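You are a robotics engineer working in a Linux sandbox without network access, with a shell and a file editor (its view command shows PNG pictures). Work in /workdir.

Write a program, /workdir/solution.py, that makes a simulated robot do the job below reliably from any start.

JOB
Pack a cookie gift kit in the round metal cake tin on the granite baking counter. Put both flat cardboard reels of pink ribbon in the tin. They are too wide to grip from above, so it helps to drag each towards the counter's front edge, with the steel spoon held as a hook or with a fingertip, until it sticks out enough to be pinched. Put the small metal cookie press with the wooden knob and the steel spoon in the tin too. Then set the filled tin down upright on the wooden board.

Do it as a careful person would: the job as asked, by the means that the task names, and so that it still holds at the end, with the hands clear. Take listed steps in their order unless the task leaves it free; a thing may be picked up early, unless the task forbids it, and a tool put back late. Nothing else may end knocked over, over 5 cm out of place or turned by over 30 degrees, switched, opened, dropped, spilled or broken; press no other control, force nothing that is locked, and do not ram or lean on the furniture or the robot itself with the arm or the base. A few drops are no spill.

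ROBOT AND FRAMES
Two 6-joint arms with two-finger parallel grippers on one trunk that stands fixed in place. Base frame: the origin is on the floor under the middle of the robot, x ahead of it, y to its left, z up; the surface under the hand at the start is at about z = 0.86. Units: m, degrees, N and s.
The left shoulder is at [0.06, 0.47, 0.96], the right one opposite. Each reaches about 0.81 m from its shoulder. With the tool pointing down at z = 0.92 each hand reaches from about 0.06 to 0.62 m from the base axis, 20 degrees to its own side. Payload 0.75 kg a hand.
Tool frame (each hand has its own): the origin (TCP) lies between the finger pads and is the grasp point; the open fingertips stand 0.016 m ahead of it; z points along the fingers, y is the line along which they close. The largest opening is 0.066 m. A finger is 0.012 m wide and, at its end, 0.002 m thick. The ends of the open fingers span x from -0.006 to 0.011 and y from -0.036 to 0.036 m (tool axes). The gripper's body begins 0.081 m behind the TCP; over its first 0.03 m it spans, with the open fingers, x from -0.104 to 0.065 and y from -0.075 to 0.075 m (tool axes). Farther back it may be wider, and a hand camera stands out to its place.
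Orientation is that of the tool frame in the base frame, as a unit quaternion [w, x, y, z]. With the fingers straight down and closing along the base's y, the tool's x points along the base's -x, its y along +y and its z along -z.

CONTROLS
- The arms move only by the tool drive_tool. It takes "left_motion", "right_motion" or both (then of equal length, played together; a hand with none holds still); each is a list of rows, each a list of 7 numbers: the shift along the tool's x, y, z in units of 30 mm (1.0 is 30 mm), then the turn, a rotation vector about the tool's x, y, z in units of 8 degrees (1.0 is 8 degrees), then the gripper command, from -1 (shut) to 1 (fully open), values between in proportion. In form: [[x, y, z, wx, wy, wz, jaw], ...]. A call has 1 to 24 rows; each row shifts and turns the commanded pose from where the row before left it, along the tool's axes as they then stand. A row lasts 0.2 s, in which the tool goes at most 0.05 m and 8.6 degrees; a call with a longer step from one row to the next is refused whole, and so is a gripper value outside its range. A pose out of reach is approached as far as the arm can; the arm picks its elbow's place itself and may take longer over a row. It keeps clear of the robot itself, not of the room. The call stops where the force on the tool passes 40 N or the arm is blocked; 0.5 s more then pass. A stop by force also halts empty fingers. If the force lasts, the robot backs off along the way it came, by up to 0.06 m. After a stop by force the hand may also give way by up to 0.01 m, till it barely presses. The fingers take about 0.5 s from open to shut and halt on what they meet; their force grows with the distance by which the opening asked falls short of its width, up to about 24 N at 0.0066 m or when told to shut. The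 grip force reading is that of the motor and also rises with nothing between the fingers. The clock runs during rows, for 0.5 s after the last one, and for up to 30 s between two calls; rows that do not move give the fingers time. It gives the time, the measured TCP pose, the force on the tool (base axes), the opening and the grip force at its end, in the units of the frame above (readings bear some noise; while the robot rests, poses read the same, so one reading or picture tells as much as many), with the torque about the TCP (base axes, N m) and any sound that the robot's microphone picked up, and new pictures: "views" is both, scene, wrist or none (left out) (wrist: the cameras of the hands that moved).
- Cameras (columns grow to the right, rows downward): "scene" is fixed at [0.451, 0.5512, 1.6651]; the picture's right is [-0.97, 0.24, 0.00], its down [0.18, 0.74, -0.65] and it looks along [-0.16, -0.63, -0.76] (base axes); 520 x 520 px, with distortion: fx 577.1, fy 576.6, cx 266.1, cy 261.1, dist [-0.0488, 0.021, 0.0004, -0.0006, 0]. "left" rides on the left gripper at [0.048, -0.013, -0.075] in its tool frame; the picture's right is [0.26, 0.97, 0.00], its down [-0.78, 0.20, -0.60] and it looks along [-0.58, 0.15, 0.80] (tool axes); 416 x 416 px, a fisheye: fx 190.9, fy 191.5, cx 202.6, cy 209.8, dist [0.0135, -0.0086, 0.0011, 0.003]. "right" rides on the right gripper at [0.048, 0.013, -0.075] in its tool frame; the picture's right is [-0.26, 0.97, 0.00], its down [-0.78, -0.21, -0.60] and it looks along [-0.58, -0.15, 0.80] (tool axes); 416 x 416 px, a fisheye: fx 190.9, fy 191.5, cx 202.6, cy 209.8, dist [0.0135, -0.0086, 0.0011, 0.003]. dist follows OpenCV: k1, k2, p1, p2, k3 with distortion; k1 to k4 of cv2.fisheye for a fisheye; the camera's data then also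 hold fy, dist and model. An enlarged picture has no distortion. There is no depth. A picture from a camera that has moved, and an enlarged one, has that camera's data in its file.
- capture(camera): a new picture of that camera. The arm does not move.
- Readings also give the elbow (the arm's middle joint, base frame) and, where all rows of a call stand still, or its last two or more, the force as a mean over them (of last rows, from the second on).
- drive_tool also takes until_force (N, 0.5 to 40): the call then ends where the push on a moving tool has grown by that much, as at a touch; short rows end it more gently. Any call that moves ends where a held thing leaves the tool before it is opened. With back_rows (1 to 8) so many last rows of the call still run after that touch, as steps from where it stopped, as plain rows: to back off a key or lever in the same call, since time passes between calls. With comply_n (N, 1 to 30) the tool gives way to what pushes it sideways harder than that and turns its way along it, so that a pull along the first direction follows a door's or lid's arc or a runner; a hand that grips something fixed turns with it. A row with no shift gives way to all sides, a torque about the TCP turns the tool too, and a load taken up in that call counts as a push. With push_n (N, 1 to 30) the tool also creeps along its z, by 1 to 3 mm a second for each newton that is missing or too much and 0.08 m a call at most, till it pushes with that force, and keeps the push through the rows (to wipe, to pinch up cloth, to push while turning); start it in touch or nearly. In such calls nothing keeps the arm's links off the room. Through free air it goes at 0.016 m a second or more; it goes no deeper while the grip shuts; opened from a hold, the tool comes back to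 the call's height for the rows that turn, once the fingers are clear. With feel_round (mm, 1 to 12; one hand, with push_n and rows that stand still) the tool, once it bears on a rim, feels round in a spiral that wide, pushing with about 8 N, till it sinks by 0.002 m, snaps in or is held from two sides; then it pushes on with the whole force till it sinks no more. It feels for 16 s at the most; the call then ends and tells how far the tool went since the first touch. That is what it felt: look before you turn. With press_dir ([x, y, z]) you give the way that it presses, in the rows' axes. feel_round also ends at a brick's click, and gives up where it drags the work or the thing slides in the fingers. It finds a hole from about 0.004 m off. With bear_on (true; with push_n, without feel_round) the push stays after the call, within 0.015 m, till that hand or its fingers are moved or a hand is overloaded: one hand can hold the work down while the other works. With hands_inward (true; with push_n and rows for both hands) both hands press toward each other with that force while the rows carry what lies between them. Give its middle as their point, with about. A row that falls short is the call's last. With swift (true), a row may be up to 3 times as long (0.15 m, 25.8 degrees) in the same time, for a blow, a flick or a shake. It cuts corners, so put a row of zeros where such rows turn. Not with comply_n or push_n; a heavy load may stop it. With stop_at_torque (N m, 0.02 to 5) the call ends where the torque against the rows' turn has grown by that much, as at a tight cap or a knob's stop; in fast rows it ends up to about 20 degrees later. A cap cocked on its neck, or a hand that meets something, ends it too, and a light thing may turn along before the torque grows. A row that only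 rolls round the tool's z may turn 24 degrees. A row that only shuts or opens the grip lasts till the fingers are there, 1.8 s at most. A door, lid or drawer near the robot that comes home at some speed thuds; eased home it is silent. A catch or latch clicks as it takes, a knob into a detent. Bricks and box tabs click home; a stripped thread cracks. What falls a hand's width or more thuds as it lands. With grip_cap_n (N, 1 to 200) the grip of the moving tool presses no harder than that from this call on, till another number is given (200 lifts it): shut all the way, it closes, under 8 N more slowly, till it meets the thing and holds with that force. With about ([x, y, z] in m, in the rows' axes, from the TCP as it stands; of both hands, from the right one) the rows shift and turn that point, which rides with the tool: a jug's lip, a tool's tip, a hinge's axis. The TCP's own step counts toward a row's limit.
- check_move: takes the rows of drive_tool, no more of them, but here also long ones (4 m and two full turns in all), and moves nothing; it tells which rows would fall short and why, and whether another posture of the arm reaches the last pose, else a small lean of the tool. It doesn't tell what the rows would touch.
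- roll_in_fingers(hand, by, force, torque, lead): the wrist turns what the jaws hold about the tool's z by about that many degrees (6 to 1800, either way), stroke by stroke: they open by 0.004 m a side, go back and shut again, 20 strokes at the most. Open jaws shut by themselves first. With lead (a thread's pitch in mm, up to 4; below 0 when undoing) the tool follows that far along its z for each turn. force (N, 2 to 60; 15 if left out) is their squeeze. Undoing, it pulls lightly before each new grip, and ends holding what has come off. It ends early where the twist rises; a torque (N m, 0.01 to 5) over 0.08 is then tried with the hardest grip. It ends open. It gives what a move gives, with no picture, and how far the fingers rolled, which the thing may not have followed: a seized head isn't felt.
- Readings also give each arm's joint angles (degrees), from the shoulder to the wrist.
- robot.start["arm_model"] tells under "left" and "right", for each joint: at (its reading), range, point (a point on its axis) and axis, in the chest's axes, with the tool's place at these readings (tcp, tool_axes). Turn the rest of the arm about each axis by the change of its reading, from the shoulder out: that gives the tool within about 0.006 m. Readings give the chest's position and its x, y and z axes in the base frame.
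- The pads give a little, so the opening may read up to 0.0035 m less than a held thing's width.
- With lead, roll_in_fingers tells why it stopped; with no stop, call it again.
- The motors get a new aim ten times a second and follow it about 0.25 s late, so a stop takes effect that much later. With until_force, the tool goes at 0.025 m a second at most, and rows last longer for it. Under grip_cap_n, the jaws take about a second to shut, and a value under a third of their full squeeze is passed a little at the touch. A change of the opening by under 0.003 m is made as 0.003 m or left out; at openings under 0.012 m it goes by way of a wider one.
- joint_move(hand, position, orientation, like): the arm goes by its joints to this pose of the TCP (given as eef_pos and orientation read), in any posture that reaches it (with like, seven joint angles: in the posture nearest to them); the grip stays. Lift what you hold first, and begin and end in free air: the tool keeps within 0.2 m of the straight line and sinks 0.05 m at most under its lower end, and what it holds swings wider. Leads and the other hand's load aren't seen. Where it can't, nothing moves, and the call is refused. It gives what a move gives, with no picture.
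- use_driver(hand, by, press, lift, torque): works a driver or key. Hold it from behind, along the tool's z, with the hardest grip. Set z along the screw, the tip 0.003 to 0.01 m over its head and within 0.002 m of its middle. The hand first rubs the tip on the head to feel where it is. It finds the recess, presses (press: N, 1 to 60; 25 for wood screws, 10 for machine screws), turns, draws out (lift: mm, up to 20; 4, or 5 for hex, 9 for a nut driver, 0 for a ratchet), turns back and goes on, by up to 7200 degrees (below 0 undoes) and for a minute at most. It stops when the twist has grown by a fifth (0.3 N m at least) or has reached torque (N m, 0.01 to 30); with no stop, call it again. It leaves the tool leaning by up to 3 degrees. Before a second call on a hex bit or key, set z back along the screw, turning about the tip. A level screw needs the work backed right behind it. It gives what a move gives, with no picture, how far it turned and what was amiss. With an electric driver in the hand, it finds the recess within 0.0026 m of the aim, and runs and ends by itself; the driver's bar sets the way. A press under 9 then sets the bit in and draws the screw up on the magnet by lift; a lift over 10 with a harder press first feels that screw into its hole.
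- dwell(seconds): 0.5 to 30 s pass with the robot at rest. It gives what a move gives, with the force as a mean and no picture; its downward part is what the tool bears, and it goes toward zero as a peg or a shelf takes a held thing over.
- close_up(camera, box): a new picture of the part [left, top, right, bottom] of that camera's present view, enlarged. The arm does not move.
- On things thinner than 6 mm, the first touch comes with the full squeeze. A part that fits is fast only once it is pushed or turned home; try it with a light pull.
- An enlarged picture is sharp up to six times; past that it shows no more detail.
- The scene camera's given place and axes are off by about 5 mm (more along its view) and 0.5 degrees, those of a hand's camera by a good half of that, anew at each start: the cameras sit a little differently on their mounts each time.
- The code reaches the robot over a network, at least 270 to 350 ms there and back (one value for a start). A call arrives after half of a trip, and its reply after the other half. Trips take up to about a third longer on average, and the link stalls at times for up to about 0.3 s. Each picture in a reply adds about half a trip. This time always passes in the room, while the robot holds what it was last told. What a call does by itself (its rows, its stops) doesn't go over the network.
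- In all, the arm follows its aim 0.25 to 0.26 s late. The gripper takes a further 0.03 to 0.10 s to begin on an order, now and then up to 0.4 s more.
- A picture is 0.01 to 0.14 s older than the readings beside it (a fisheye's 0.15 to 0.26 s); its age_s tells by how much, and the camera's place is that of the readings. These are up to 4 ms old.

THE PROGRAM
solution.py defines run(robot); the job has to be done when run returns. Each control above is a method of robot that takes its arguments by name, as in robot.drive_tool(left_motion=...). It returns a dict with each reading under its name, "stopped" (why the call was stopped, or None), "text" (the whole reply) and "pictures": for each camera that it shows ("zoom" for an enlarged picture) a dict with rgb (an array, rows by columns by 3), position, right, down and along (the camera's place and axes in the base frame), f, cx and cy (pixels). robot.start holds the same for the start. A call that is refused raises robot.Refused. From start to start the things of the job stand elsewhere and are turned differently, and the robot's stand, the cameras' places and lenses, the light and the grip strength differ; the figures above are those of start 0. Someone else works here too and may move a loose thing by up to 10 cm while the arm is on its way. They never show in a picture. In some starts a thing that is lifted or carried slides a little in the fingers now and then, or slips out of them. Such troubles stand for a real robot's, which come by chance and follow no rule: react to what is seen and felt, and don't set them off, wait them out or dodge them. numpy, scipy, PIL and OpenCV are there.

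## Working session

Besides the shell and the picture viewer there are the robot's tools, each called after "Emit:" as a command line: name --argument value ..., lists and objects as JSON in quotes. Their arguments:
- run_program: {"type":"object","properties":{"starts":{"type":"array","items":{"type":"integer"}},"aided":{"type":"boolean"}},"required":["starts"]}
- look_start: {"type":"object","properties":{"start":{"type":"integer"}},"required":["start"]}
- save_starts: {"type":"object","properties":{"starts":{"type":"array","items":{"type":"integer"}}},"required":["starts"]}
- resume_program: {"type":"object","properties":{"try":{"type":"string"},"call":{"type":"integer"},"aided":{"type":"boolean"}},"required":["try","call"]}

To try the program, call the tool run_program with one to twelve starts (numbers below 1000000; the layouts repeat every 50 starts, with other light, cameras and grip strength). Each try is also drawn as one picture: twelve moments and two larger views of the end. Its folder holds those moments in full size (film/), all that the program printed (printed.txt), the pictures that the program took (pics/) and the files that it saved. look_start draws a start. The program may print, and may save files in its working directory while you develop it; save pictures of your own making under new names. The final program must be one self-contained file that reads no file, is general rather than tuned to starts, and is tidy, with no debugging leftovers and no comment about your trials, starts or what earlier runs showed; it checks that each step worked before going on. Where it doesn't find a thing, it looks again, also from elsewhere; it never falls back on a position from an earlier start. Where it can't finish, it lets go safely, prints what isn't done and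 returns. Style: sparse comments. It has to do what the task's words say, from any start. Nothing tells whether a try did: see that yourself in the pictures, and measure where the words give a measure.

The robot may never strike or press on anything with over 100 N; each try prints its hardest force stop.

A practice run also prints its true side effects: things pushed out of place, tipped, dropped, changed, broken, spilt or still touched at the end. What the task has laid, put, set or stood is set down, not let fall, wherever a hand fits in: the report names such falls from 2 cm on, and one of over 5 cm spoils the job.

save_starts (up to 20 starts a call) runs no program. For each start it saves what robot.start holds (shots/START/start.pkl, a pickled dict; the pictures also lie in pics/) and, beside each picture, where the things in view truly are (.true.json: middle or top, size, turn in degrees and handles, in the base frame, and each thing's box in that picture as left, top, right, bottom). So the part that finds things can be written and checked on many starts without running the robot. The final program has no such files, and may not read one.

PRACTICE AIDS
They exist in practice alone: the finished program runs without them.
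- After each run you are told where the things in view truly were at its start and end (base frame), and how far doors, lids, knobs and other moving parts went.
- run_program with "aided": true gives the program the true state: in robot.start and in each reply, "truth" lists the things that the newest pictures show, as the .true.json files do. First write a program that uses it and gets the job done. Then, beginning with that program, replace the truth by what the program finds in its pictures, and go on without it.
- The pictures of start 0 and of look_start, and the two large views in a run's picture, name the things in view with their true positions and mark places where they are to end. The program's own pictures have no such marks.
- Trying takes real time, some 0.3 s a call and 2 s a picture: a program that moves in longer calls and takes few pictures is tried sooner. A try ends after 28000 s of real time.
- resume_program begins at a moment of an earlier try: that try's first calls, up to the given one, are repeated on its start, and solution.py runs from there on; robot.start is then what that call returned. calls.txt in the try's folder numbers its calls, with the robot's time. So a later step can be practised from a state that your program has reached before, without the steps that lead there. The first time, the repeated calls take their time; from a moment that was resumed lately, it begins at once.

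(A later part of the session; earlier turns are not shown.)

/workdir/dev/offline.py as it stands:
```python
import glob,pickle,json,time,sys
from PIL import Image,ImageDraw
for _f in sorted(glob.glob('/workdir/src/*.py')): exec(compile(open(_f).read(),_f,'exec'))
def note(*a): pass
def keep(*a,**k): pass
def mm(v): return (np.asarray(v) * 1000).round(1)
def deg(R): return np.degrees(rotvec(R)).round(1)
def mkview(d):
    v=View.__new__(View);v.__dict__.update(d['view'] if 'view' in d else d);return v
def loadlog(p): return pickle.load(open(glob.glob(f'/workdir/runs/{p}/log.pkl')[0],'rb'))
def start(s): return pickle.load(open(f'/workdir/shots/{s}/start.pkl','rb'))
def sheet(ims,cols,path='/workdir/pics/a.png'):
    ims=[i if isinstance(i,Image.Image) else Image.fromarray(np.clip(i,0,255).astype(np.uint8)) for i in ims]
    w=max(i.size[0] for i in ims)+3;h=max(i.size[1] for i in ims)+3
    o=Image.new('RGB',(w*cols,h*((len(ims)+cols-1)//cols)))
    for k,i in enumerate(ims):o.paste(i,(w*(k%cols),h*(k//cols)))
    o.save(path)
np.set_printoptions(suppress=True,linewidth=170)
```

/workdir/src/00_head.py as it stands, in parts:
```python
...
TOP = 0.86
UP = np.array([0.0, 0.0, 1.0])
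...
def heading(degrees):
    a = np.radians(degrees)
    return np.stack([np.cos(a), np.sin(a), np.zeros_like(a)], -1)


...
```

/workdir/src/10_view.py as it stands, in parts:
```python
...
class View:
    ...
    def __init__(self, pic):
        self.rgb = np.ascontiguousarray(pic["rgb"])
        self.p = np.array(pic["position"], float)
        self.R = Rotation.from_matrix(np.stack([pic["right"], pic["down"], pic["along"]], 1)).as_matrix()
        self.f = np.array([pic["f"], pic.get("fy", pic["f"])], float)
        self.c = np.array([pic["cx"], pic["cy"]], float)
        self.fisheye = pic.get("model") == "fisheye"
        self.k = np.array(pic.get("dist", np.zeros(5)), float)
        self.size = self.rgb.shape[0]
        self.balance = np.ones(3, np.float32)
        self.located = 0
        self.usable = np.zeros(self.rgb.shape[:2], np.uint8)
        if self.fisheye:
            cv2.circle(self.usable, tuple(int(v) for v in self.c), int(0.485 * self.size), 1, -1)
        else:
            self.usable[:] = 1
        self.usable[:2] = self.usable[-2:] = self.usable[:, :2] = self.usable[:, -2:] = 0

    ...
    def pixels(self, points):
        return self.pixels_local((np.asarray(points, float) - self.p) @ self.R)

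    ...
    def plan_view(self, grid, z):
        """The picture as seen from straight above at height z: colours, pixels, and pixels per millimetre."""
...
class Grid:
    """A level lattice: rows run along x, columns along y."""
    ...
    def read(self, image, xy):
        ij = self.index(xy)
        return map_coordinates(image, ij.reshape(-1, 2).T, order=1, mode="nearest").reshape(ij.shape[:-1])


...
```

Emit:
run_program --starts '[1,7,13,16,19,26]' --aided true

```text
start 1: the program ran to its end; ended at 50 s after 28 calls; force stops 0; side effects: none; picture: runs/006_start1/film.png
truly, at the start (base frame, m): ribbon reel middle [0.282, -0.033, 0.871], turned 61.0 degrees; round cake tin middle [0.48, -0.08, 0.89], turned 90.0 degrees; ribbon reel middle [0.271, -0.209, 0.871], turned -168.0 degrees; star cookie press middle [0.446, 0.069, 0.88], turned -173.0 degrees; table spoon middle [0.3, 0.12, 0.863], turned 180.0 degrees; wooden spice board middle [0.45, 0.21, 0.866], turned -180.0 degrees; dish of apricot glaze middle [0.37, -0.32, 0.873], turned 90.0 degrees; stand mixer bowl middle [0.49, 0.38, 0.954], turned -90.0 degrees; stand mixer whisk middle [0.49, 0.4, 0.947], turned to 0.0 degrees (shut 0.0, open 360.0); stand mixer tilt head middle [0.548, 0.4, 1.15], turned to -0.0 degrees (shut 0.0, open 55.0); baking counter second drawer middle [0.408, -0.21, 0.716], slid to 0.0 (shut 0.0, open 0.38); pastry brush middle [0.37, -0.45, 0.866], turned 180.0 degrees; plain layer gateau middle [0.65, -0.28, 0.978], turned 90.0 degrees; stand mixer speed dial middle [0.64, 0.344, 1.01], turned to 0.0 degrees (shut 0.0, open 120.0); icing turntable plate middle [0.65, -0.28, 0.946], turned to 0.0 degrees (shut 0.0, open 360.0)
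truly, at the end (base frame, m): ribbon reel middle [0.282, -0.033, 0.871], turned 61.0 degrees; round cake tin middle [0.48, -0.08, 0.89], turned 90.0 degrees; ribbon reel middle [0.271, -0.209, 0.871], turned -168.0 degrees; star cookie press middle [0.446, 0.069, 0.88], turned -173.0 degrees; table spoon middle [0.3, 0.12, 0.863], turned 180.0 degrees; wooden spice board middle [0.45, 0.21, 0.866], turned -180.0 degrees; dish of apricot glaze middle [0.37, -0.32, 0.873], turned 90.0 degrees; pastry brush middle [0.37, -0.45, 0.866], turned 180.0 degrees; cookie dough round middle [0.322, -0.569, 0.867], turned -88.0 degrees; stand mixer bowl middle [0.49, 0.38, 0.954], turned -90.0 degrees
truly, parts that move: stand mixer whisk turns from 0 (shut) to 360 (open) degrees: 0 at the start, 0 to 0 on the way, 0 at the end; stand mixer tilt head turns from 0 (shut) to 55 (open) degrees: -0 at the start, -0 to -0 on the way, -0 at the end; baking counter second drawer slides from 0 (shut) to 380 (open) mm: 0 at the start, 0 to 0 on the way, 0 at the end; stand mixer speed dial turns from 0 (shut) to 120 (open) degrees: 0 at the start, 0 to 0 on the way, 0 at the end; icing turntable plate turns from 0 (shut) to 360 (open) degrees: 0 at the start, 0 to 0 on the way, 0 at the end; tart shell iron lid turns from 0 (shut) to 100 (open) degrees: -0 at the start, -0 to -0 on the way, -0 at the end; kitchen scale tare button slides from 0 (shut) to 2 (open) mm: -0 at the start, -0 to -0 on the way, -0 at the end; baking counter first drawer slides from 0 (shut) to 380 (open) mm: 0 at the start, 0 to 0 on the way, 0 at the end

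start 7: the program ran to its end; ended at 46 s after 28 calls; force stops 0; side effects: none; picture: runs/006_start7/film.png
truly, at the start (base frame, m): ribbon reel middle [0.255, -0.072, 0.871], turned -78.0 degrees; round cake tin middle [0.44, -0.162, 0.89], turned -166.0 degrees; ribbon reel middle [0.273, -0.185, 0.871], turned 161.0 degrees; star cookie press middle [0.393, 0.02, 0.88], turned 90.0 degrees; table spoon middle [0.291, 0.11, 0.863], turned -87.0 degrees; wooden spice board middle [0.45, 0.16, 0.866], turned -180.0 degrees; dish of apricot glaze middle [0.37, -0.37, 0.873], turned 90.0 degrees; stand mixer bowl middle [0.49, 0.33, 0.954], turned -90.0 degrees; stand mixer tilt head middle [0.548, 0.35, 1.15], turned to -0.0 degrees (shut 0.0, open 55.0); kitchen scale tare button middle [0.604, -0.025, 0.879], slid to -0.0 (shut 0.0, open 0.002); plain layer gateau middle [0.65, -0.33, 0.978], turned 90.0 degrees; icing turntable plate middle [0.65, -0.33, 0.946], turned to 0.0 degrees (shut 0.0, open 360.0); baking counter second drawer middle [0.408, -0.26, 0.716], slid to 0.0 (shut 0.0, open 0.38); pastry brush middle [0.37, -0.5, 0.866], turned 180.0 degrees; stand mixer speed dial middle [0.64, 0.294, 1.01], turned to 0.0 degrees (shut 0.0, open 120.0); icing turntable middle [0.65, -0.33, 0.9], turned -90.0 degrees
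truly, at the end (base frame, m): ribbon reel middle [0.255, -0.072, 0.871], turned -78.0 degrees; round cake tin middle [0.44, -0.162, 0.89], turned -166.0 degrees; ribbon reel middle [0.273, -0.185, 0.871], turned 161.0 degrees; star cookie press middle [0.393, 0.02, 0.88], turned 90.0 degrees; table spoon middle [0.291, 0.11, 0.863], turned -87.0 degrees; wooden spice board middle [0.45, 0.16, 0.866], turned -180.0 degrees; dish of apricot glaze middle [0.37, -0.37, 0.873], turned 90.0 degrees; pastry brush middle [0.37, -0.5, 0.866], turned 180.0 degrees; stand mixer bowl middle [0.49, 0.33, 0.954], turned -90.0 degrees; stand mixer whisk middle [0.49, 0.35, 0.947], turned to 0.0 degrees (shut 0.0, open 360.0)
truly, parts that move: stand mixer tilt head turns from 0 (shut) to 55 (open) degrees: -0 at the start, -0 to -0 on the way, -0 at the end; kitchen scale tare button slides from 0 (shut) to 2 (open) mm: -0 at the start, -0 to -0 on the way, -0 at the end; icing turntable plate turns from 0 (shut) to 360 (open) degrees: 0 at the start, 0 to 0 on the way, 0 at the end; baking counter second drawer slides from 0 (shut) to 380 (open) mm: 0 at the start, 0 to 0 on the way, 0 at the end; stand mixer speed dial turns from 0 (shut) to 120 (open) degrees: 0 at the start, 0 to 0 on the way, 0 at the end; stand mixer whisk turns from 0 (shut) to 360 (open) degrees: 0 at the start, 0 to 0 on the way, 0 at the end; baking counter first drawer slides from 0 (shut) to 380 (open) mm: 0 at the start, 0 to 0 on the way, 0 at the end

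start 13: the program ran to its end; ended at 49 s after 28 calls; force stops 0; side effects: none; picture: runs/006_start13/film.png
truly, at the start (base frame, m): ribbon reel middle [0.254, -0.074, 0.871], turned -84.0 degrees; round cake tin middle [0.464, -0.13, 0.89], turned -1.0 degrees; ribbon reel middle [0.264, -0.186, 0.871], turned 139.0 degrees; star cookie press middle [0.393, 0.02, 0.88], turned 90.0 degrees; table spoon middle [0.254, 0.148, 0.863], turned 86.0 degrees; wooden spice board middle [0.45, 0.16, 0.866], turned -180.0 degrees; dish of apricot glaze middle [0.37, -0.37, 0.873], turned 90.0 degrees; stand mixer bowl middle [0.49, 0.33, 0.954], turned -90.0 degrees; stand mixer whisk middle [0.49, 0.35, 0.947], turned to 0.0 degrees (shut 0.0, open 360.0); stand mixer tilt head middle [0.548, 0.35, 1.15], turned to -0.0 degrees (shut 0.0, open 55.0); plain layer gateau middle [0.65, -0.33, 0.978], turned 90.0 degrees; kitchen scale tare button middle [0.604, -0.025, 0.879], slid to -0.0 (shut 0.0, open 0.002); icing turntable plate middle [0.65, -0.33, 0.946], turned to 0.0 degrees (shut 0.0, open 360.0); stand mixer speed dial middle [0.64, 0.294, 1.01], turned to 0.0 degrees (shut 0.0, open 120.0); pastry brush middle [0.37, -0.5, 0.866], turned 180.0 degrees; stand mixer middle [0.538, 0.35, 0.977], turned -90.0 degrees
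truly, at the end (base frame, m): ribbon reel middle [0.254, -0.074, 0.871], turned -84.0 degrees; round cake tin middle [0.464, -0.13, 0.89], turned -1.0 degrees; ribbon reel middle [0.264, -0.186, 0.871], turned 139.0 degrees; star cookie press middle [0.393, 0.02, 0.88], turned 90.0 degrees; table spoon middle [0.254, 0.148, 0.863], turned 86.0 degrees; wooden spice board middle [0.45, 0.16, 0.866], turned -180.0 degrees; dish of apricot glaze middle [0.37, -0.37, 0.873], turned 90.0 degrees; pastry brush middle [0.37, -0.5, 0.866], turned 180.0 degrees; stand mixer whisk middle [0.49, 0.35, 0.947], turned to 0.0 degrees (shut 0.0, open 360.0); stand mixer bowl middle [0.49, 0.33, 0.954], turned -90.0 degrees
truly, parts that move: stand mixer whisk turns from 0 (shut) to 360 (open) degrees: 0 at the start, 0 to 0 on the way, 0 at the end; stand mixer tilt head turns from 0 (shut) to 55 (open) degrees: -0 at the start, -0 to -0 on the way, -0 at the end; kitchen scale tare button slides from 0 (shut) to 2 (open) mm: -0 at the start, -0 to -0 on the way, -0 at the end; icing turntable plate turns from 0 (shut) to 360 (open) degrees: 0 at the start, 0 to 0 on the way, 0 at the end; stand mixer speed dial turns from 0 (shut) to 120 (open) degrees: 0 at the start, 0 to 0 on the way, 0 at the end; baking counter first drawer slides from 0 (shut) to 380 (open) mm: 0 at the start, 0 to 0 on the way, 0 at the end; baking counter second drawer slides from 0 (shut) to 380 (open) mm: 0 at the start, 0 to 0 on the way, 0 at the end

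start 16: the program ran to its end; ended at 48 s after 28 calls; force stops 0; side effects: none; picture: runs/006_start16/film.png
truly, at the start (base frame, m): ribbon reel middle [0.33, -0.07, 0.871], turned 90.0 degrees; round cake tin middle [0.472, -0.07, 0.89], turned -178.0 degrees; ribbon reel middle [0.31, -0.249, 0.871], turned 131.0 degrees; star cookie press middle [0.326, 0.014, 0.88], turned -103.0 degrees; table spoon middle [0.246, 0.018, 0.863], turned 95.0 degrees; wooden spice board middle [0.411, 0.154, 0.866], turned -173.0 degrees; dish of apricot glaze middle [0.37, -0.37, 0.873], turned 90.0 degrees; stand mixer bowl middle [0.49, 0.33, 0.954], turned -90.0 degrees; stand mixer whisk middle [0.49, 0.35, 0.947], turned to 0.0 degrees (shut 0.0, open 360.0); stand mixer tilt head middle [0.548, 0.35, 1.15], turned to -0.0 degrees (shut 0.0, open 55.0); pastry brush middle [0.37, -0.5, 0.866], turned 180.0 degrees; plain layer gateau middle [0.65, -0.33, 0.978], turned 90.0 degrees; icing turntable plate middle [0.65, -0.33, 0.946], turned to 0.0 degrees (shut 0.0, open 360.0); baking counter second drawer middle [0.408, -0.26, 0.716], slid to 0.0 (shut 0.0, open 0.38); stand mixer speed dial middle [0.64, 0.294, 1.01], turned to 0.0 degrees (shut 0.0, open 120.0); icing turntable middle [0.65, -0.33, 0.9], turned -90.0 degrees
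truly, at the end (base frame, m): ribbon reel middle [0.33, -0.07, 0.871], turned 90.0 degrees; round cake tin middle [0.472, -0.07, 0.89], turned -178.0 degrees; ribbon reel middle [0.31, -0.249, 0.871], turned 131.0 degrees; star cookie press middle [0.326, 0.014, 0.88], turned -103.0 degrees; table spoon middle [0.246, 0.018, 0.863], turned 95.0 degrees; wooden spice board middle [0.411, 0.154, 0.866], turned -173.0 degrees; dish of apricot glaze middle [0.37, -0.37, 0.873], turned 90.0 degrees; pastry brush middle [0.37, -0.5, 0.866], turned 180.0 degrees; stand mixer bowl middle [0.49, 0.33, 0.954], turned -90.0 degrees; stand mixer whisk middle [0.49, 0.35, 0.947], turned to 0.0 degrees (shut 0.0, open 360.0)
truly, parts that move: stand mixer whisk turns from 0 (shut) to 360 (open) degrees: 0 at the start, 0 to 0 on the way, 0 at the end; stand mixer tilt head turns from 0 (shut) to 55 (open) degrees: -0 at the start, -0 to -0 on the way, -0 at the end; icing turntable plate turns from 0 (shut) to 360 (open) degrees: 0 at the start, 0 to 0 on the way, 0 at the end; baking counter second drawer slides from 0 (shut) to 380 (open) mm: 0 at the start, 0 to 0 on the way, 0 at the end; stand mixer speed dial turns from 0 (shut) to 120 (open) degrees: 0 at the start, 0 to 0 on the way, 0 at the end; tart shell iron lid turns from 0 (shut) to 100 (open) degrees: -0 at the start, -0 to -0 on the way, -0 at the end; kitchen scale tare button slides from 0 (shut) to 2 (open) mm: -0 at the start, -0 to -0 on the way, -0 at the end; baking counter first drawer slides from 0 (shut) to 380 (open) mm: 0 at the start, 0 to 0 on the way, 0 at the end

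start 19: the program ran to its end; ended at 48 s after 28 calls; force stops 0; side effects: none; picture: runs/006_start19/film.png
truly, at the start (base frame, m): ribbon reel middle [0.288, -0.076, 0.871], turned -154.0 degrees; round cake tin middle [0.48, -0.18, 0.89], turned 90.0 degrees; ribbon reel middle [0.328, -0.298, 0.871], turned -98.0 degrees; star cookie press middle [0.393, -0.03, 0.88], turned 90.0 degrees; table spoon middle [0.25, 0.11, 0.863], turned -79.0 degrees; wooden spice board middle [0.45, 0.11, 0.866], turned -180.0 degrees; dish of apricot glaze middle [0.37, -0.42, 0.873], turned 90.0 degrees; stand mixer bowl middle [0.49, 0.28, 0.954], turned -90.0 degrees; stand mixer tilt head middle [0.548, 0.3, 1.15], turned to -0.0 degrees (shut 0.0, open 55.0); stand mixer speed dial middle [0.64, 0.244, 1.01], turned to 0.0 degrees (shut 0.0, open 120.0); kitchen scale tare button middle [0.604, -0.075, 0.879], slid to -0.0 (shut 0.0, open 0.002); stand mixer middle [0.538, 0.3, 0.977], turned -90.0 degrees; plain layer gateau middle [0.65, -0.38, 0.978], turned 90.0 degrees; baking counter second drawer middle [0.408, -0.31, 0.716], slid to 0.0 (shut 0.0, open 0.38); pastry brush middle [0.37, -0.55, 0.866], turned 180.0 degrees; icing turntable plate middle [0.65, -0.38, 0.946], turned to 0.0 degrees (shut 0.0, open 360.0)
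truly, at the end (base frame, m): ribbon reel middle [0.288, -0.076, 0.871], turned -154.0 degrees; round cake tin middle [0.48, -0.18, 0.89], turned 90.0 degrees; ribbon reel middle [0.328, -0.298, 0.871], turned -98.0 degrees; star cookie press middle [0.393, -0.03, 0.88], turned 90.0 degrees; table spoon middle [0.25, 0.11, 0.863], turned -79.0 degrees; wooden spice board middle [0.45, 0.11, 0.866], turned -180.0 degrees; dish of apricot glaze middle [0.37, -0.42, 0.873], turned 90.0 degrees; stand mixer whisk middle [0.49, 0.3, 0.947], turned to 0.0 degrees (shut 0.0, open 360.0); stand mixer bowl middle [0.49, 0.28, 0.954], turned -90.0 degrees
truly, parts that move: stand mixer tilt head turns from 0 (shut) to 55 (open) degrees: -0 at the start, -0 to -0 on the way, -0 at the end; stand mixer speed dial turns from 0 (shut) to 120 (open) degrees: 0 at the start, 0 to 0 on the way, 0 at the end; kitchen scale tare button slides from 0 (shut) to 2 (open) mm: -0 at the start, -0 to -0 on the way, -0 at the end; baking counter second drawer slides from 0 (shut) to 380 (open) mm: 0 at the start, 0 to 0 on the way, 0 at the end; icing turntable plate turns from 0 (shut) to 360 (open) degrees: 0 at the start, 0 to 0 on the way, 0 at the end; baking counter first drawer slides from 0 (shut) to 380 (open) mm: 0 at the start, 0 to 0 on the way, 0 at the end; stand mixer whisk turns from 0 (shut) to 360 (open) degrees: 0 at the start, 0 to 0 on the way, 0 at the end

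start 26: the program ran to its end; ended at 49 s after 28 calls; force stops 0; side effects: none; picture: runs/006_start26/film.png
truly, at the start (base frame, m): ribbon reel middle [0.38, -0.02, 0.871], turned 90.0 degrees; round cake tin middle [0.53, -0.08, 0.89], turned 90.0 degrees; ribbon reel middle [0.336, -0.122, 0.871], turned -19.0 degrees; star cookie press middle [0.474, 0.053, 0.88], turned -165.0 degrees; table spoon middle [0.316, 0.134, 0.863], turned -107.0 degrees; wooden spice board middle [0.5, 0.21, 0.866], turned -180.0 degrees; dish of apricot glaze middle [0.42, -0.32, 0.873], turned 90.0 degrees; stand mixer bowl middle [0.54, 0.38, 0.954], turned -90.0 degrees; stand mixer tilt head middle [0.598, 0.4, 1.15], turned to -0.0 degrees (shut 0.0, open 55.0); stand mixer whisk middle [0.54, 0.4, 0.947], turned to 0.0 degrees (shut 0.0, open 360.0)
truly, at the end (base frame, m): ribbon reel middle [0.38, -0.02, 0.871], turned 90.0 degrees; round cake tin middle [0.53, -0.08, 0.89], turned 90.0 degrees; ribbon reel middle [0.336, -0.122, 0.871], turned -19.0 degrees; star cookie press middle [0.474, 0.053, 0.88], turned -165.0 degrees; table spoon middle [0.316, 0.134, 0.863], turned -107.0 degrees; wooden spice board middle [0.5, 0.21, 0.866], turned -180.0 degrees; dish of apricot glaze middle [0.42, -0.32, 0.873], turned 90.0 degrees
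truly, parts that move: stand mixer tilt head turns from 0 (shut) to 55 (open) degrees: -0 at the start, -0 to -0 on the way, -0 at the end; stand mixer whisk turns from 0 (shut) to 360 (open) degrees: 0 at the start, 0 to 0 on the way, 0 at the end; icing turntable plate turns from 0 (shut) to 360 (open) degrees: 0 at the start, 0 to 0 on the way, 0 at the end; baking counter second drawer slides from 0 (shut) to 380 (open) mm: 0 at the start, 0 to 0 on the way, 0 at the end; tart shell iron lid turns from 0 (shut) to 100 (open) degrees: -0 at the start, -0 to -0 on the way, -0 at the end; tart shell iron power switch turns from 0 (shut) to 24 (open) degrees: -0 at the start, -0 to -0 on the way, -0 at the end; kitchen scale tare button slides from 0 (shut) to 2 (open) mm: -0 at the start, -0 to -0 on the way, -0 at the end; stand mixer speed dial turns from 0 (shut) to 120 (open) degrees: 0 at the start, 0 to 0 on the way, 0 at the end
```

```bash
cd /workdir; cut -c1-140 runs/006_start16/notes.txt | sed 's/ F .*//' ; python3 - <<'E'
exec(open('/workdir/dev/offline.py').read())
ims=[]
for s in(1,7,13,16,19,26):
    L=loadlog(f'006_start{s}')
    Z=[d for d in L if d['tag']=='zoom']
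    ims+=[Image.fromarray(d['view']['rgb']).resize((300,300),Image.LANCZOS) for d in Z]
ims=[ims[4*j+i] for i in range(4) for j in range(6)]
sheet(ims,6)
E
```

```text
right camera [ 48.   12.6 -73.3] 0.9021923
left camera [ 46.2 -12.6 -75.4] 0.96121144
right move [ 0.1  -0.27  1.12] err [ 0.1 -3.7  1.1] [ 0.9 -0.3  0. ]
left move [0.1  0.27 1.12] err [1.2 2.3 3.3] [-1.1 -0.5  0.1]
right move [ 0.38 -0.28  1.08] err [-0.3 -1.6 -0.8] [-0.   0.2  0.2]
right look 3 35 pos [ 0.3705 -0.2717  1.0803] surprise [-10.4  10.    1.2] [ 3.9  2.2 -0.9] hidden [-10.4  10.    1.2] [ 3.9  2.2 -0.9]
right move [ 0.38 -0.1   1.08] err [ 1.6 -0.1 -2.5] [0.  0.3 0.1]
right look 4 110 pos [ 0.382  -0.0996  1.0789] surprise [-0.3 -0.3  1.2] [ 0.2  0.  -0.4] hidden [-12.1   5.9   2.2] [ 3.1  3.1 -0.3]
right move [ 0.46 -0.14  1.08] err [ 0.1  4.  -1.8] [-0.1  0.3 -0.1]
right look 5 133 pos [ 0.4591 -0.137   1.0777] surprise [-2.1 -1.2 -1. ] [-0.2  0.  -0. ] hidden [-13.2   6.4  -0.4] [ 3.4  2.8 -0.3]
right camera [ 47.3  12.7 -74. ] 1.0998392
right move [ 0.452 -0.07   1.04 ] err [ 1.3 -0.5 -2.6] [-0.3  0.7  0.4]
right look 6 146 pos [ 0.453  -0.0697  1.0385] surprise [-0.7 -0.2  1.3] [ 0.  -0.1 -0.1] hidden [-14.7   5.2  -0.8] [ 3.3  3.1 -0.5]
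right move [ 0.365 -0.07   0.991] err [ 3.4 -0.2 -4.2] [-0.6  0.   0.3]
right look 8 154 pos [ 0.3674 -0.0684  0.9885] surprise [0.8 2.2 1.3] [ 0.2 -0.2  0.4] hidden [-14.7   7.4   3.1] [ 3.   3.2 -1.3]
right move [ 0.1  -0.27  1.12] err [ 1.1 -1.1  0.1] [ 1.  -0.6 -0.2]
left move [0.38 0.06 1.08] err [-9.1  5.2  9.7] [-0.6 -0.3 -0.1]
left look 10 100 pos [0.3569 0.072  1.0882] surprise [-14.3   7.    1.3] [-1.8  0.7  0.4] hidden [-14.3   7.    1.3] [-1.8  0.7  0.4]
left move [0.33 0.17 1.08] err [-5.4  1.6  3.6] [-0.3  0.2  0.1]
left look 11 120 pos [0.3218 0.175  1.0829] surprise [-1.9  1.7  0.2] [-0.1 -0.  -0.2] hidden [-16.5   7.3   0.2] [-2.1  0.7  0.9]
left camera [ 46.7 -12.7 -74.7] 1.02725
left move [0.276 0.018 1.003] err [-7.5  4.6 -0.9] [ 0.1  0.1 -0.1]
left look 12 126 pos [0.2678 0.0203 1.0007] surprise [-0.9 -1.1 -1. ] [ 0.1 -0.3 -0. ] hidden [-16.3   6.8   1.6] [-1.7  0.9  1. ]
left move [0.306 0.044 1.   ] err [-6.8  2.6 -1.4] [0.1 0.2 0.2]
left look 14 119 pos [0.2995 0.0467 0.998 ] surprise [ 0.1 -0.7 -0. ] [-0.2 -0.1 -0.2] hidden [-15.6   7.1   1.2] [-2.2  1.1  1.1]
left move [0.1  0.27 1.12] err [-6.   4.   1.6] [-0.9 -0.1  0.1]
```

View /workdir/pics/a.png

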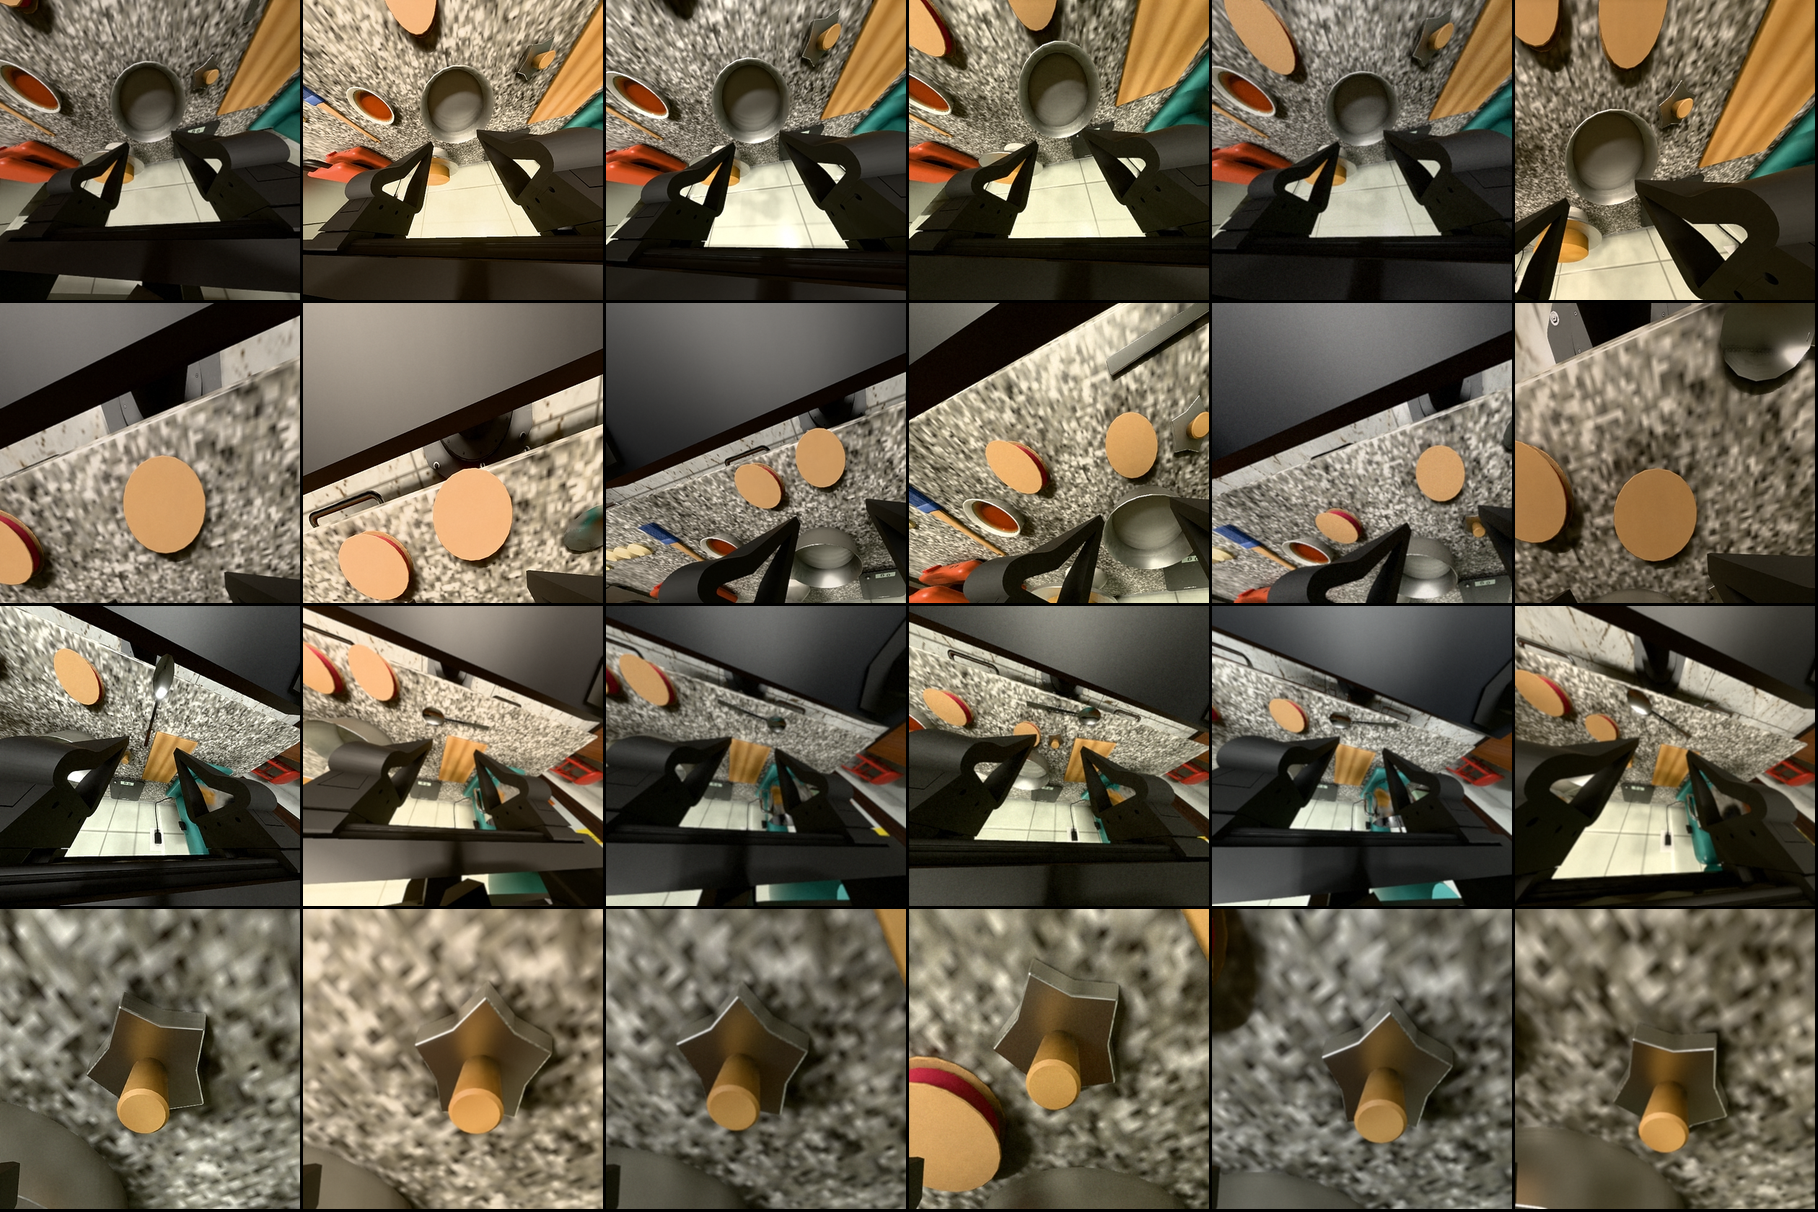

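```bash
cd /workdir; for s in 1 7 13 19 26; do echo $s; grep "left move" runs/006_start$s/notes.txt | sed 's/ F .*//; s/left move//' | tr '\n' ';' | sed 's/  */ /g'; echo; grep "right move" runs/006_start$s/notes.txt | sed 's/ F .*//; s/right move.*err//' | tr '\n' ';'| sed 's/  */ /g'; echo; done; grep -h look runs/006_start*/notes.txt | awk '{print $4}' | tr '\n' ' '
```

```text
1
 [0.1 0.27 1.12] err [1. 1.1 4.6] [-1. -0.3 0. ]; [0.38 0.06 1.08] err [-7.5 3.6 2.2] [-0.1 0.3 -0.1]; [0.33 0.17 1.08] err [-5.6 1.5 0.9] [-0.2 0.1 -0.1]; [0.33 0.12 1.003] err [-4.2 6.5 -0.9] [0.2 0.1 0.2]; [0.426 0.099 1. ] err [-6.9 5. -1.4] [0.1 0.5 0.1]; [0.1 0.27 1.12] err [-6.3 6.7 1.8] [-1.3 -0.6 0.1];
 [-1.2 -1.6 1. ] [ 1.1 -0.5 -0.1]; [-1.5 -2.9 -1.6] [0.6 0.2 0.1]; [ 1. -0.4 -0.1] [0.1 0.1 0. ]; [-1.6 0.6 0.3] [ 0.2 0.5 -0. ]; [-1. 0.3 -1.7] [-0.1 0.9 0. ]; [ 2. -0. -5.3] [-0.4 0.3 -0.3]; [ 0. -2.3 3.6] [ 1.3 -0.6 -0.3];
7
 [0.1 0.27 1.12] err [-0.7 1.5 1.1] [-1.1 -0.6 0. ]; [0.38 0.06 1.08] err [-5.9 4.8 3. ] [-0.1 0.1 0.2]; [0.33 0.17 1.08] err [-6.6 3. 1.6] [-0.2 -0.1 -0. ]; [0.321 0.11 1.003] err [-4.3 4.3 0.7] [-0.3 -0.2 -0.1]; [0.373 0.05 1. ] err [-6.1 3.7 -3.6] [0.4 0.6 0.4]; [0.1 0.27 1.12] err [-5.6 6.1 4.1] [-1.1 -0.6 -0.1];
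 [ 0.3 -1. 3.6] [ 1. -0.5 -0.1]; [-2.5 -0.1 -2.4] [ 0.1 0.3 -0.1]; [-0.2 -2.1 -0.3] [-0.2 0.5 -0.1]; [ 0.1 0.6 -2.4] [-0.3 0.4 0.2]; [2.5 0.5 0.8] [-0.1 0.5 -0.1]; [ 1.6 -1.9 -1.4] [-0.5 -0. -0.2]; [-0.3 0.3 1.8] [ 1.3 -1. -0.2];
13
 [0.1 0.27 1.12] err [-1.9 2.7 1.3] [-1.1 -0.3 0. ]; [0.38 0.06 1.08] err [-7.7 4.3 2.4] [-0.2 0.5 -0.1]; [0.33 0.17 1.08] err [-6.2 1.3 1.2] [-0. 0. 0.]; [0.284 0.148 1.003] err [-6. 3.3 2. ] [-0.2 0. 0. ]; [0.373 0.05 1. ] err [-7.9 4.6 -0.8] [-0.1 0.4 0.2]; [0.1 0.27 1.12] err [-5.3 7. 0.8] [-1.1 -0.7 0.3];
 [-1.6 0.7 3.5] [ 1. -0.6 -0.1]; [ 0.1 -0.5 0.3] [ 0.3 -0.1 -0.1]; [ 1.2 0.5 -2. ] [-0.2 0.2 0.1]; [-1.2 1. -1.4] [-0.1 0.4 -0. ]; [ 1.6 1.4 -3.6] [-0.4 0.6 -0.1]; [ 1.3 -0. -2.3] [-0.2 -0.3 -0.2]; [ 2.9 -1.4 1.6] [ 1.1 -0.6 -0.1];
19
 [0.1 0.27 1.12] err [-0.6 2.1 3. ] [-1.4 -0.7 0.1]; [0.38 0.06 1.08] err [-6.4 4.8 5.6] [-0.6 -0.5 0.2]; [0.33 0.17 1.08] err [-2.5 2. 4.5] [-0.8 -0.4 0.1]; [0.28 0.11 1.003] err [-3.6 4.6 2.3] [-0.3 -0.5 -0.1]; [0.373 0. 1. ] err [-6.5 4.6 -1. ] [0.5 0.2 0.1]; [0.1 0.27 1.12] err [-5.5 5.3 3.3] [-1.5 -1.1 0.1];
 [-0.3 -1.1 0.5] [ 0.8 -0.5 -0.2]; [-0.4 -0.2 -1.9] [ 0.2 0.1 -0. ]; [ 0.7 0.9 -1.4] [ 0.1 -0.2 0.1]; [ 0.2 1.8 -6.7] [-0.3 0.9 0.1]; [-0.2 1.7 -4.6] [-0.1 0.7 0. ]; [ 1.3 0.7 -0.5] [ 0. -0.2 0.1]; [ 0.7 -1.8 0.6] [ 0.7 -0.6 -0.1];
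26
 [0.1 0.27 1.12] err [-0.1 -0.1 2.8] [-1.1 -0.5 -0.1]; [0.38 0.06 1.08] err [-7.2 2.9 7.6] [-1. -0.5 -0. ]; [0.33 0.17 1.08] err [-5.3 2.9 0.4] [-0.3 0.3 0.2]; [0.346 0.134 1.003] err [-5.2 4. 1.1] [-0.3 0.2 -0.3]; [0.454 0.083 1. ] err [-7.7 4.2 -2.3] [-0.1 0.6 0.2]; [0.1 0.27 1.12] err [-4.4 3.9 3.7] [-1.2 -0.4 0.1];
 [ 0.5 -1.9 1. ] [ 1. -0.2 -0.1]; [-3.1 0.6 -0.6] [ 0.5 0.3 -0.1]; [ 0.8 1.6 -0.1] [-0.1 0.3 -0.2]; [-1.2 -0.4 -3.2] [-0.3 1. -0.3]; [-17.7 -17.8 11.2] [ 0.3 1.9 -1.1]; [-15.4 -17.7 9.9] [0.5 1. 0.6]; [-13.6 -15.4 22.3] [ 1. 1.3 -1. ];
154 148 145 154 171 162 145 182 171 148 144 143 169 154 143 145 143 144 35 110 133 146 154 100 120 126 119 81 109 127 168 144 112 137 139 153 173 147 163 185 183 165 126 167 144 110 133 161 179 153 146 151 166 169 
```

```bash
cd /workdir; python3 - <<'E'
exec(open('/workdir/dev/offline.py').read())
ims=[]
G=Grid(0.15,0.68,-0.45,0.35,0.0016)
for s in(13,16):
    L=loadlog(f'006_start{s}')
    for d in [d for d in L if d['tag'] in('map','look')][:8]:
        v=mkview(d);rgb,uv,det=v.plan_view(G,TOP);rgb[det<=0]*=0.4
        ims.append(rgb[::-1,::-1])
sheet(ims,4)
E
```

```text
(no output)
```

View /workdir/pics/a.png

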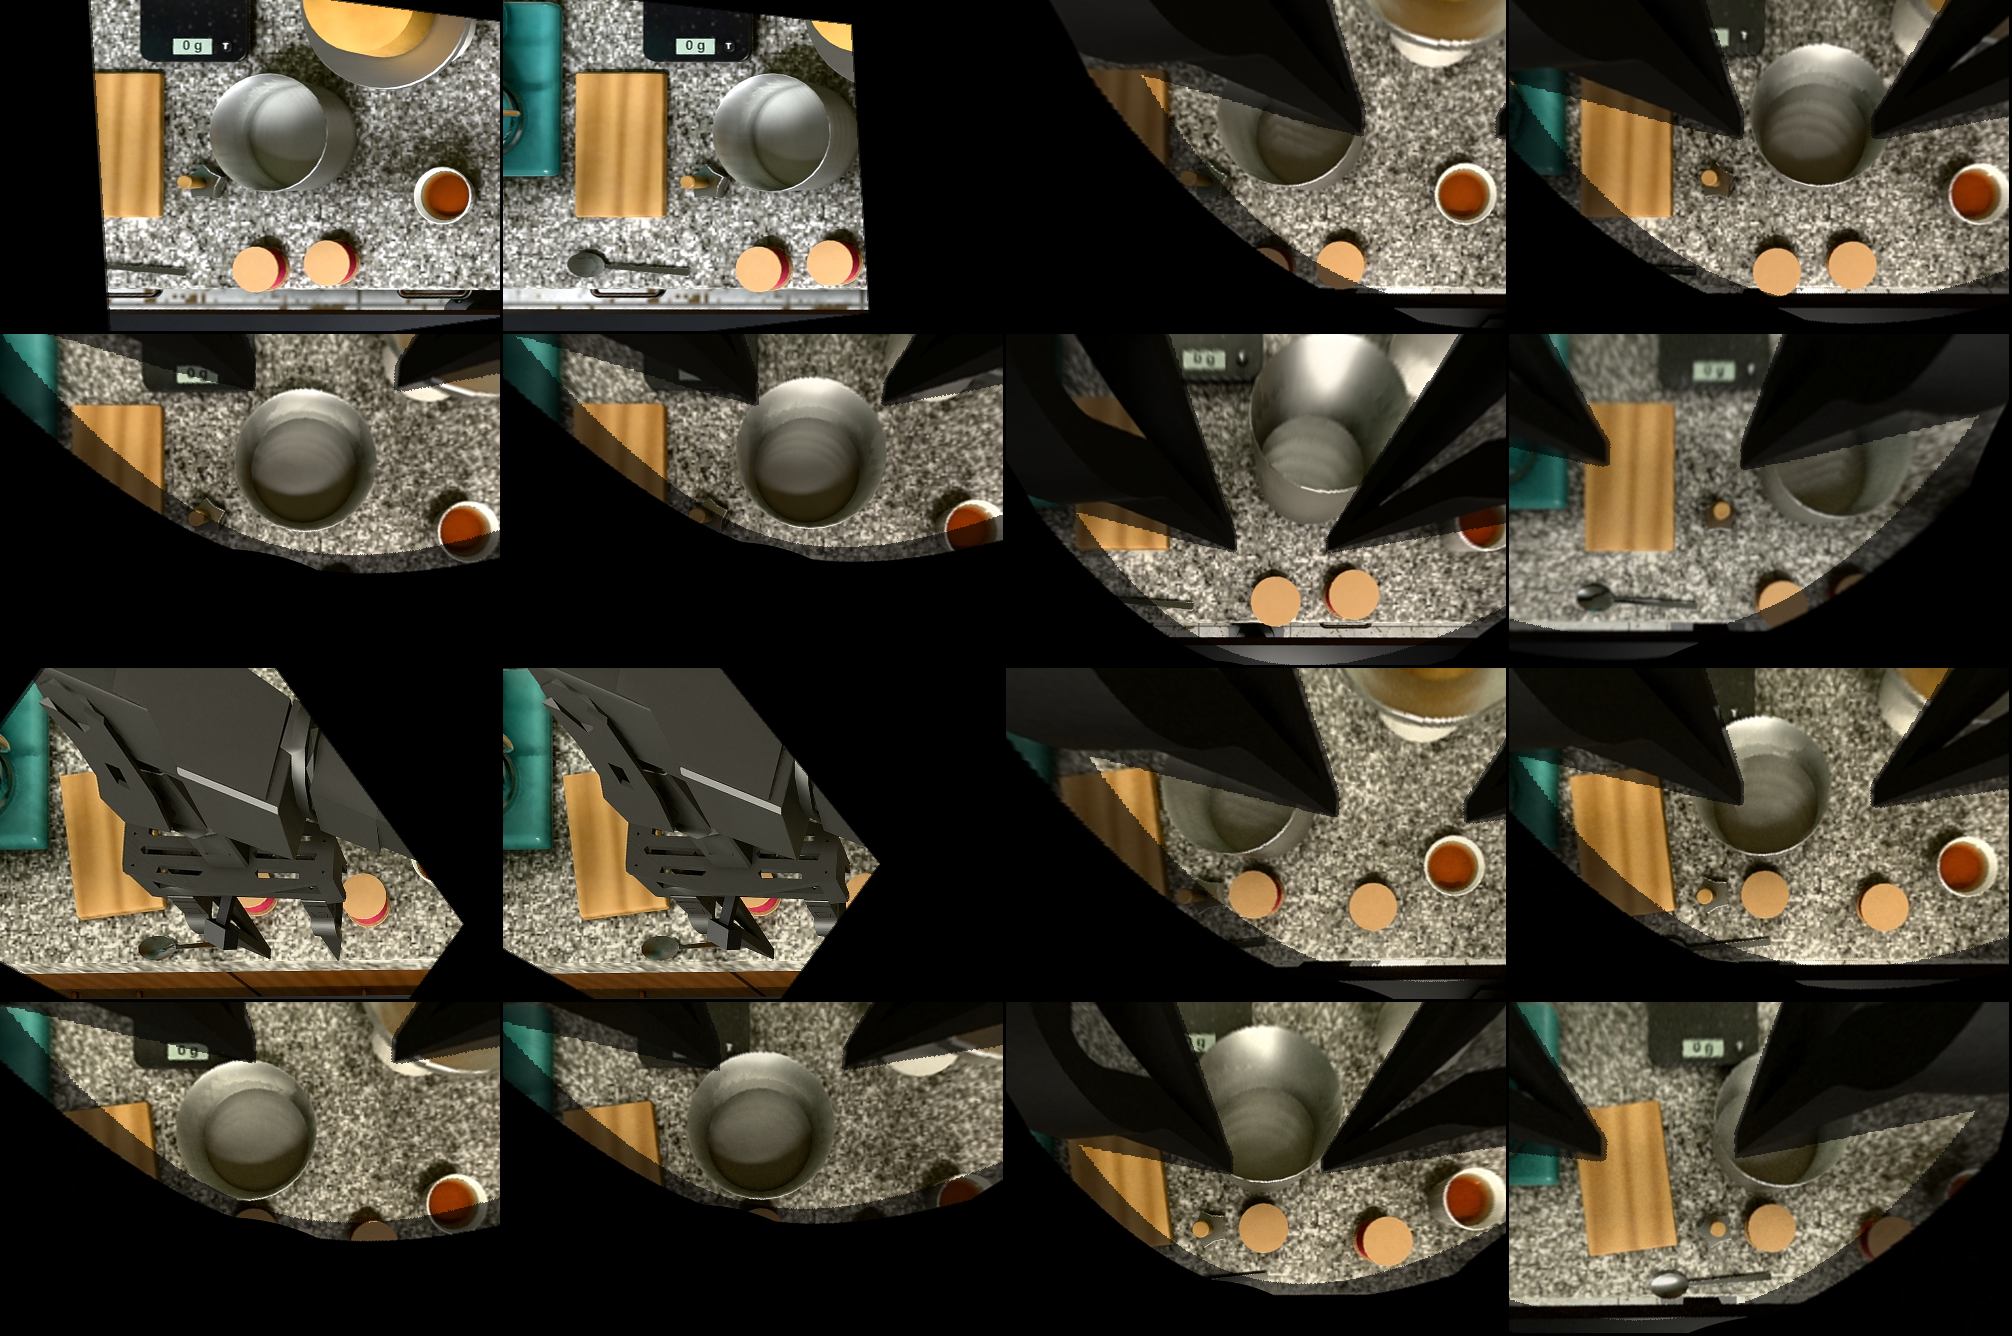

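```bash
cd /workdir; sed -i 's/int(0.485 \* self.size)/int(0.52 * self.size)/' src/10_view.py
python3 - <<'E'
exec(open('/workdir/dev/offline.py').read())
ims=[]
for s in(13,26,1):
    L=loadlog(f'006_start{s}')
    t=[t for t in L[0]['truth'] if t['name']=='table spoon'][0]
    c=np.array(t['centre']);a=heading(t['yaw']);b=np.cross(UP,a)
    for d in (L[2],L[12]):
        v=mkview(d)
        u,w=np.meshgrid(np.arange(-0.12,0.12,0.00025),np.arange(-0.04,0.04,0.00025))
        uv=v.pixels(c+u[...,None]*a+w[...,None]*b+[0,0,0.001]).astype(np.float32)
        im=cv2.remap(v.rgb,uv[...,0],uv[...,1],cv2.INTER_CUBIC)
        im[::40,::40]=(255,0,0);im[1::40,::40]=(255,0,0);im[::40,1::40]=(255,0,0)
        ims.append(im)
sheet(ims,2)
E
```

```text
(no output)
```

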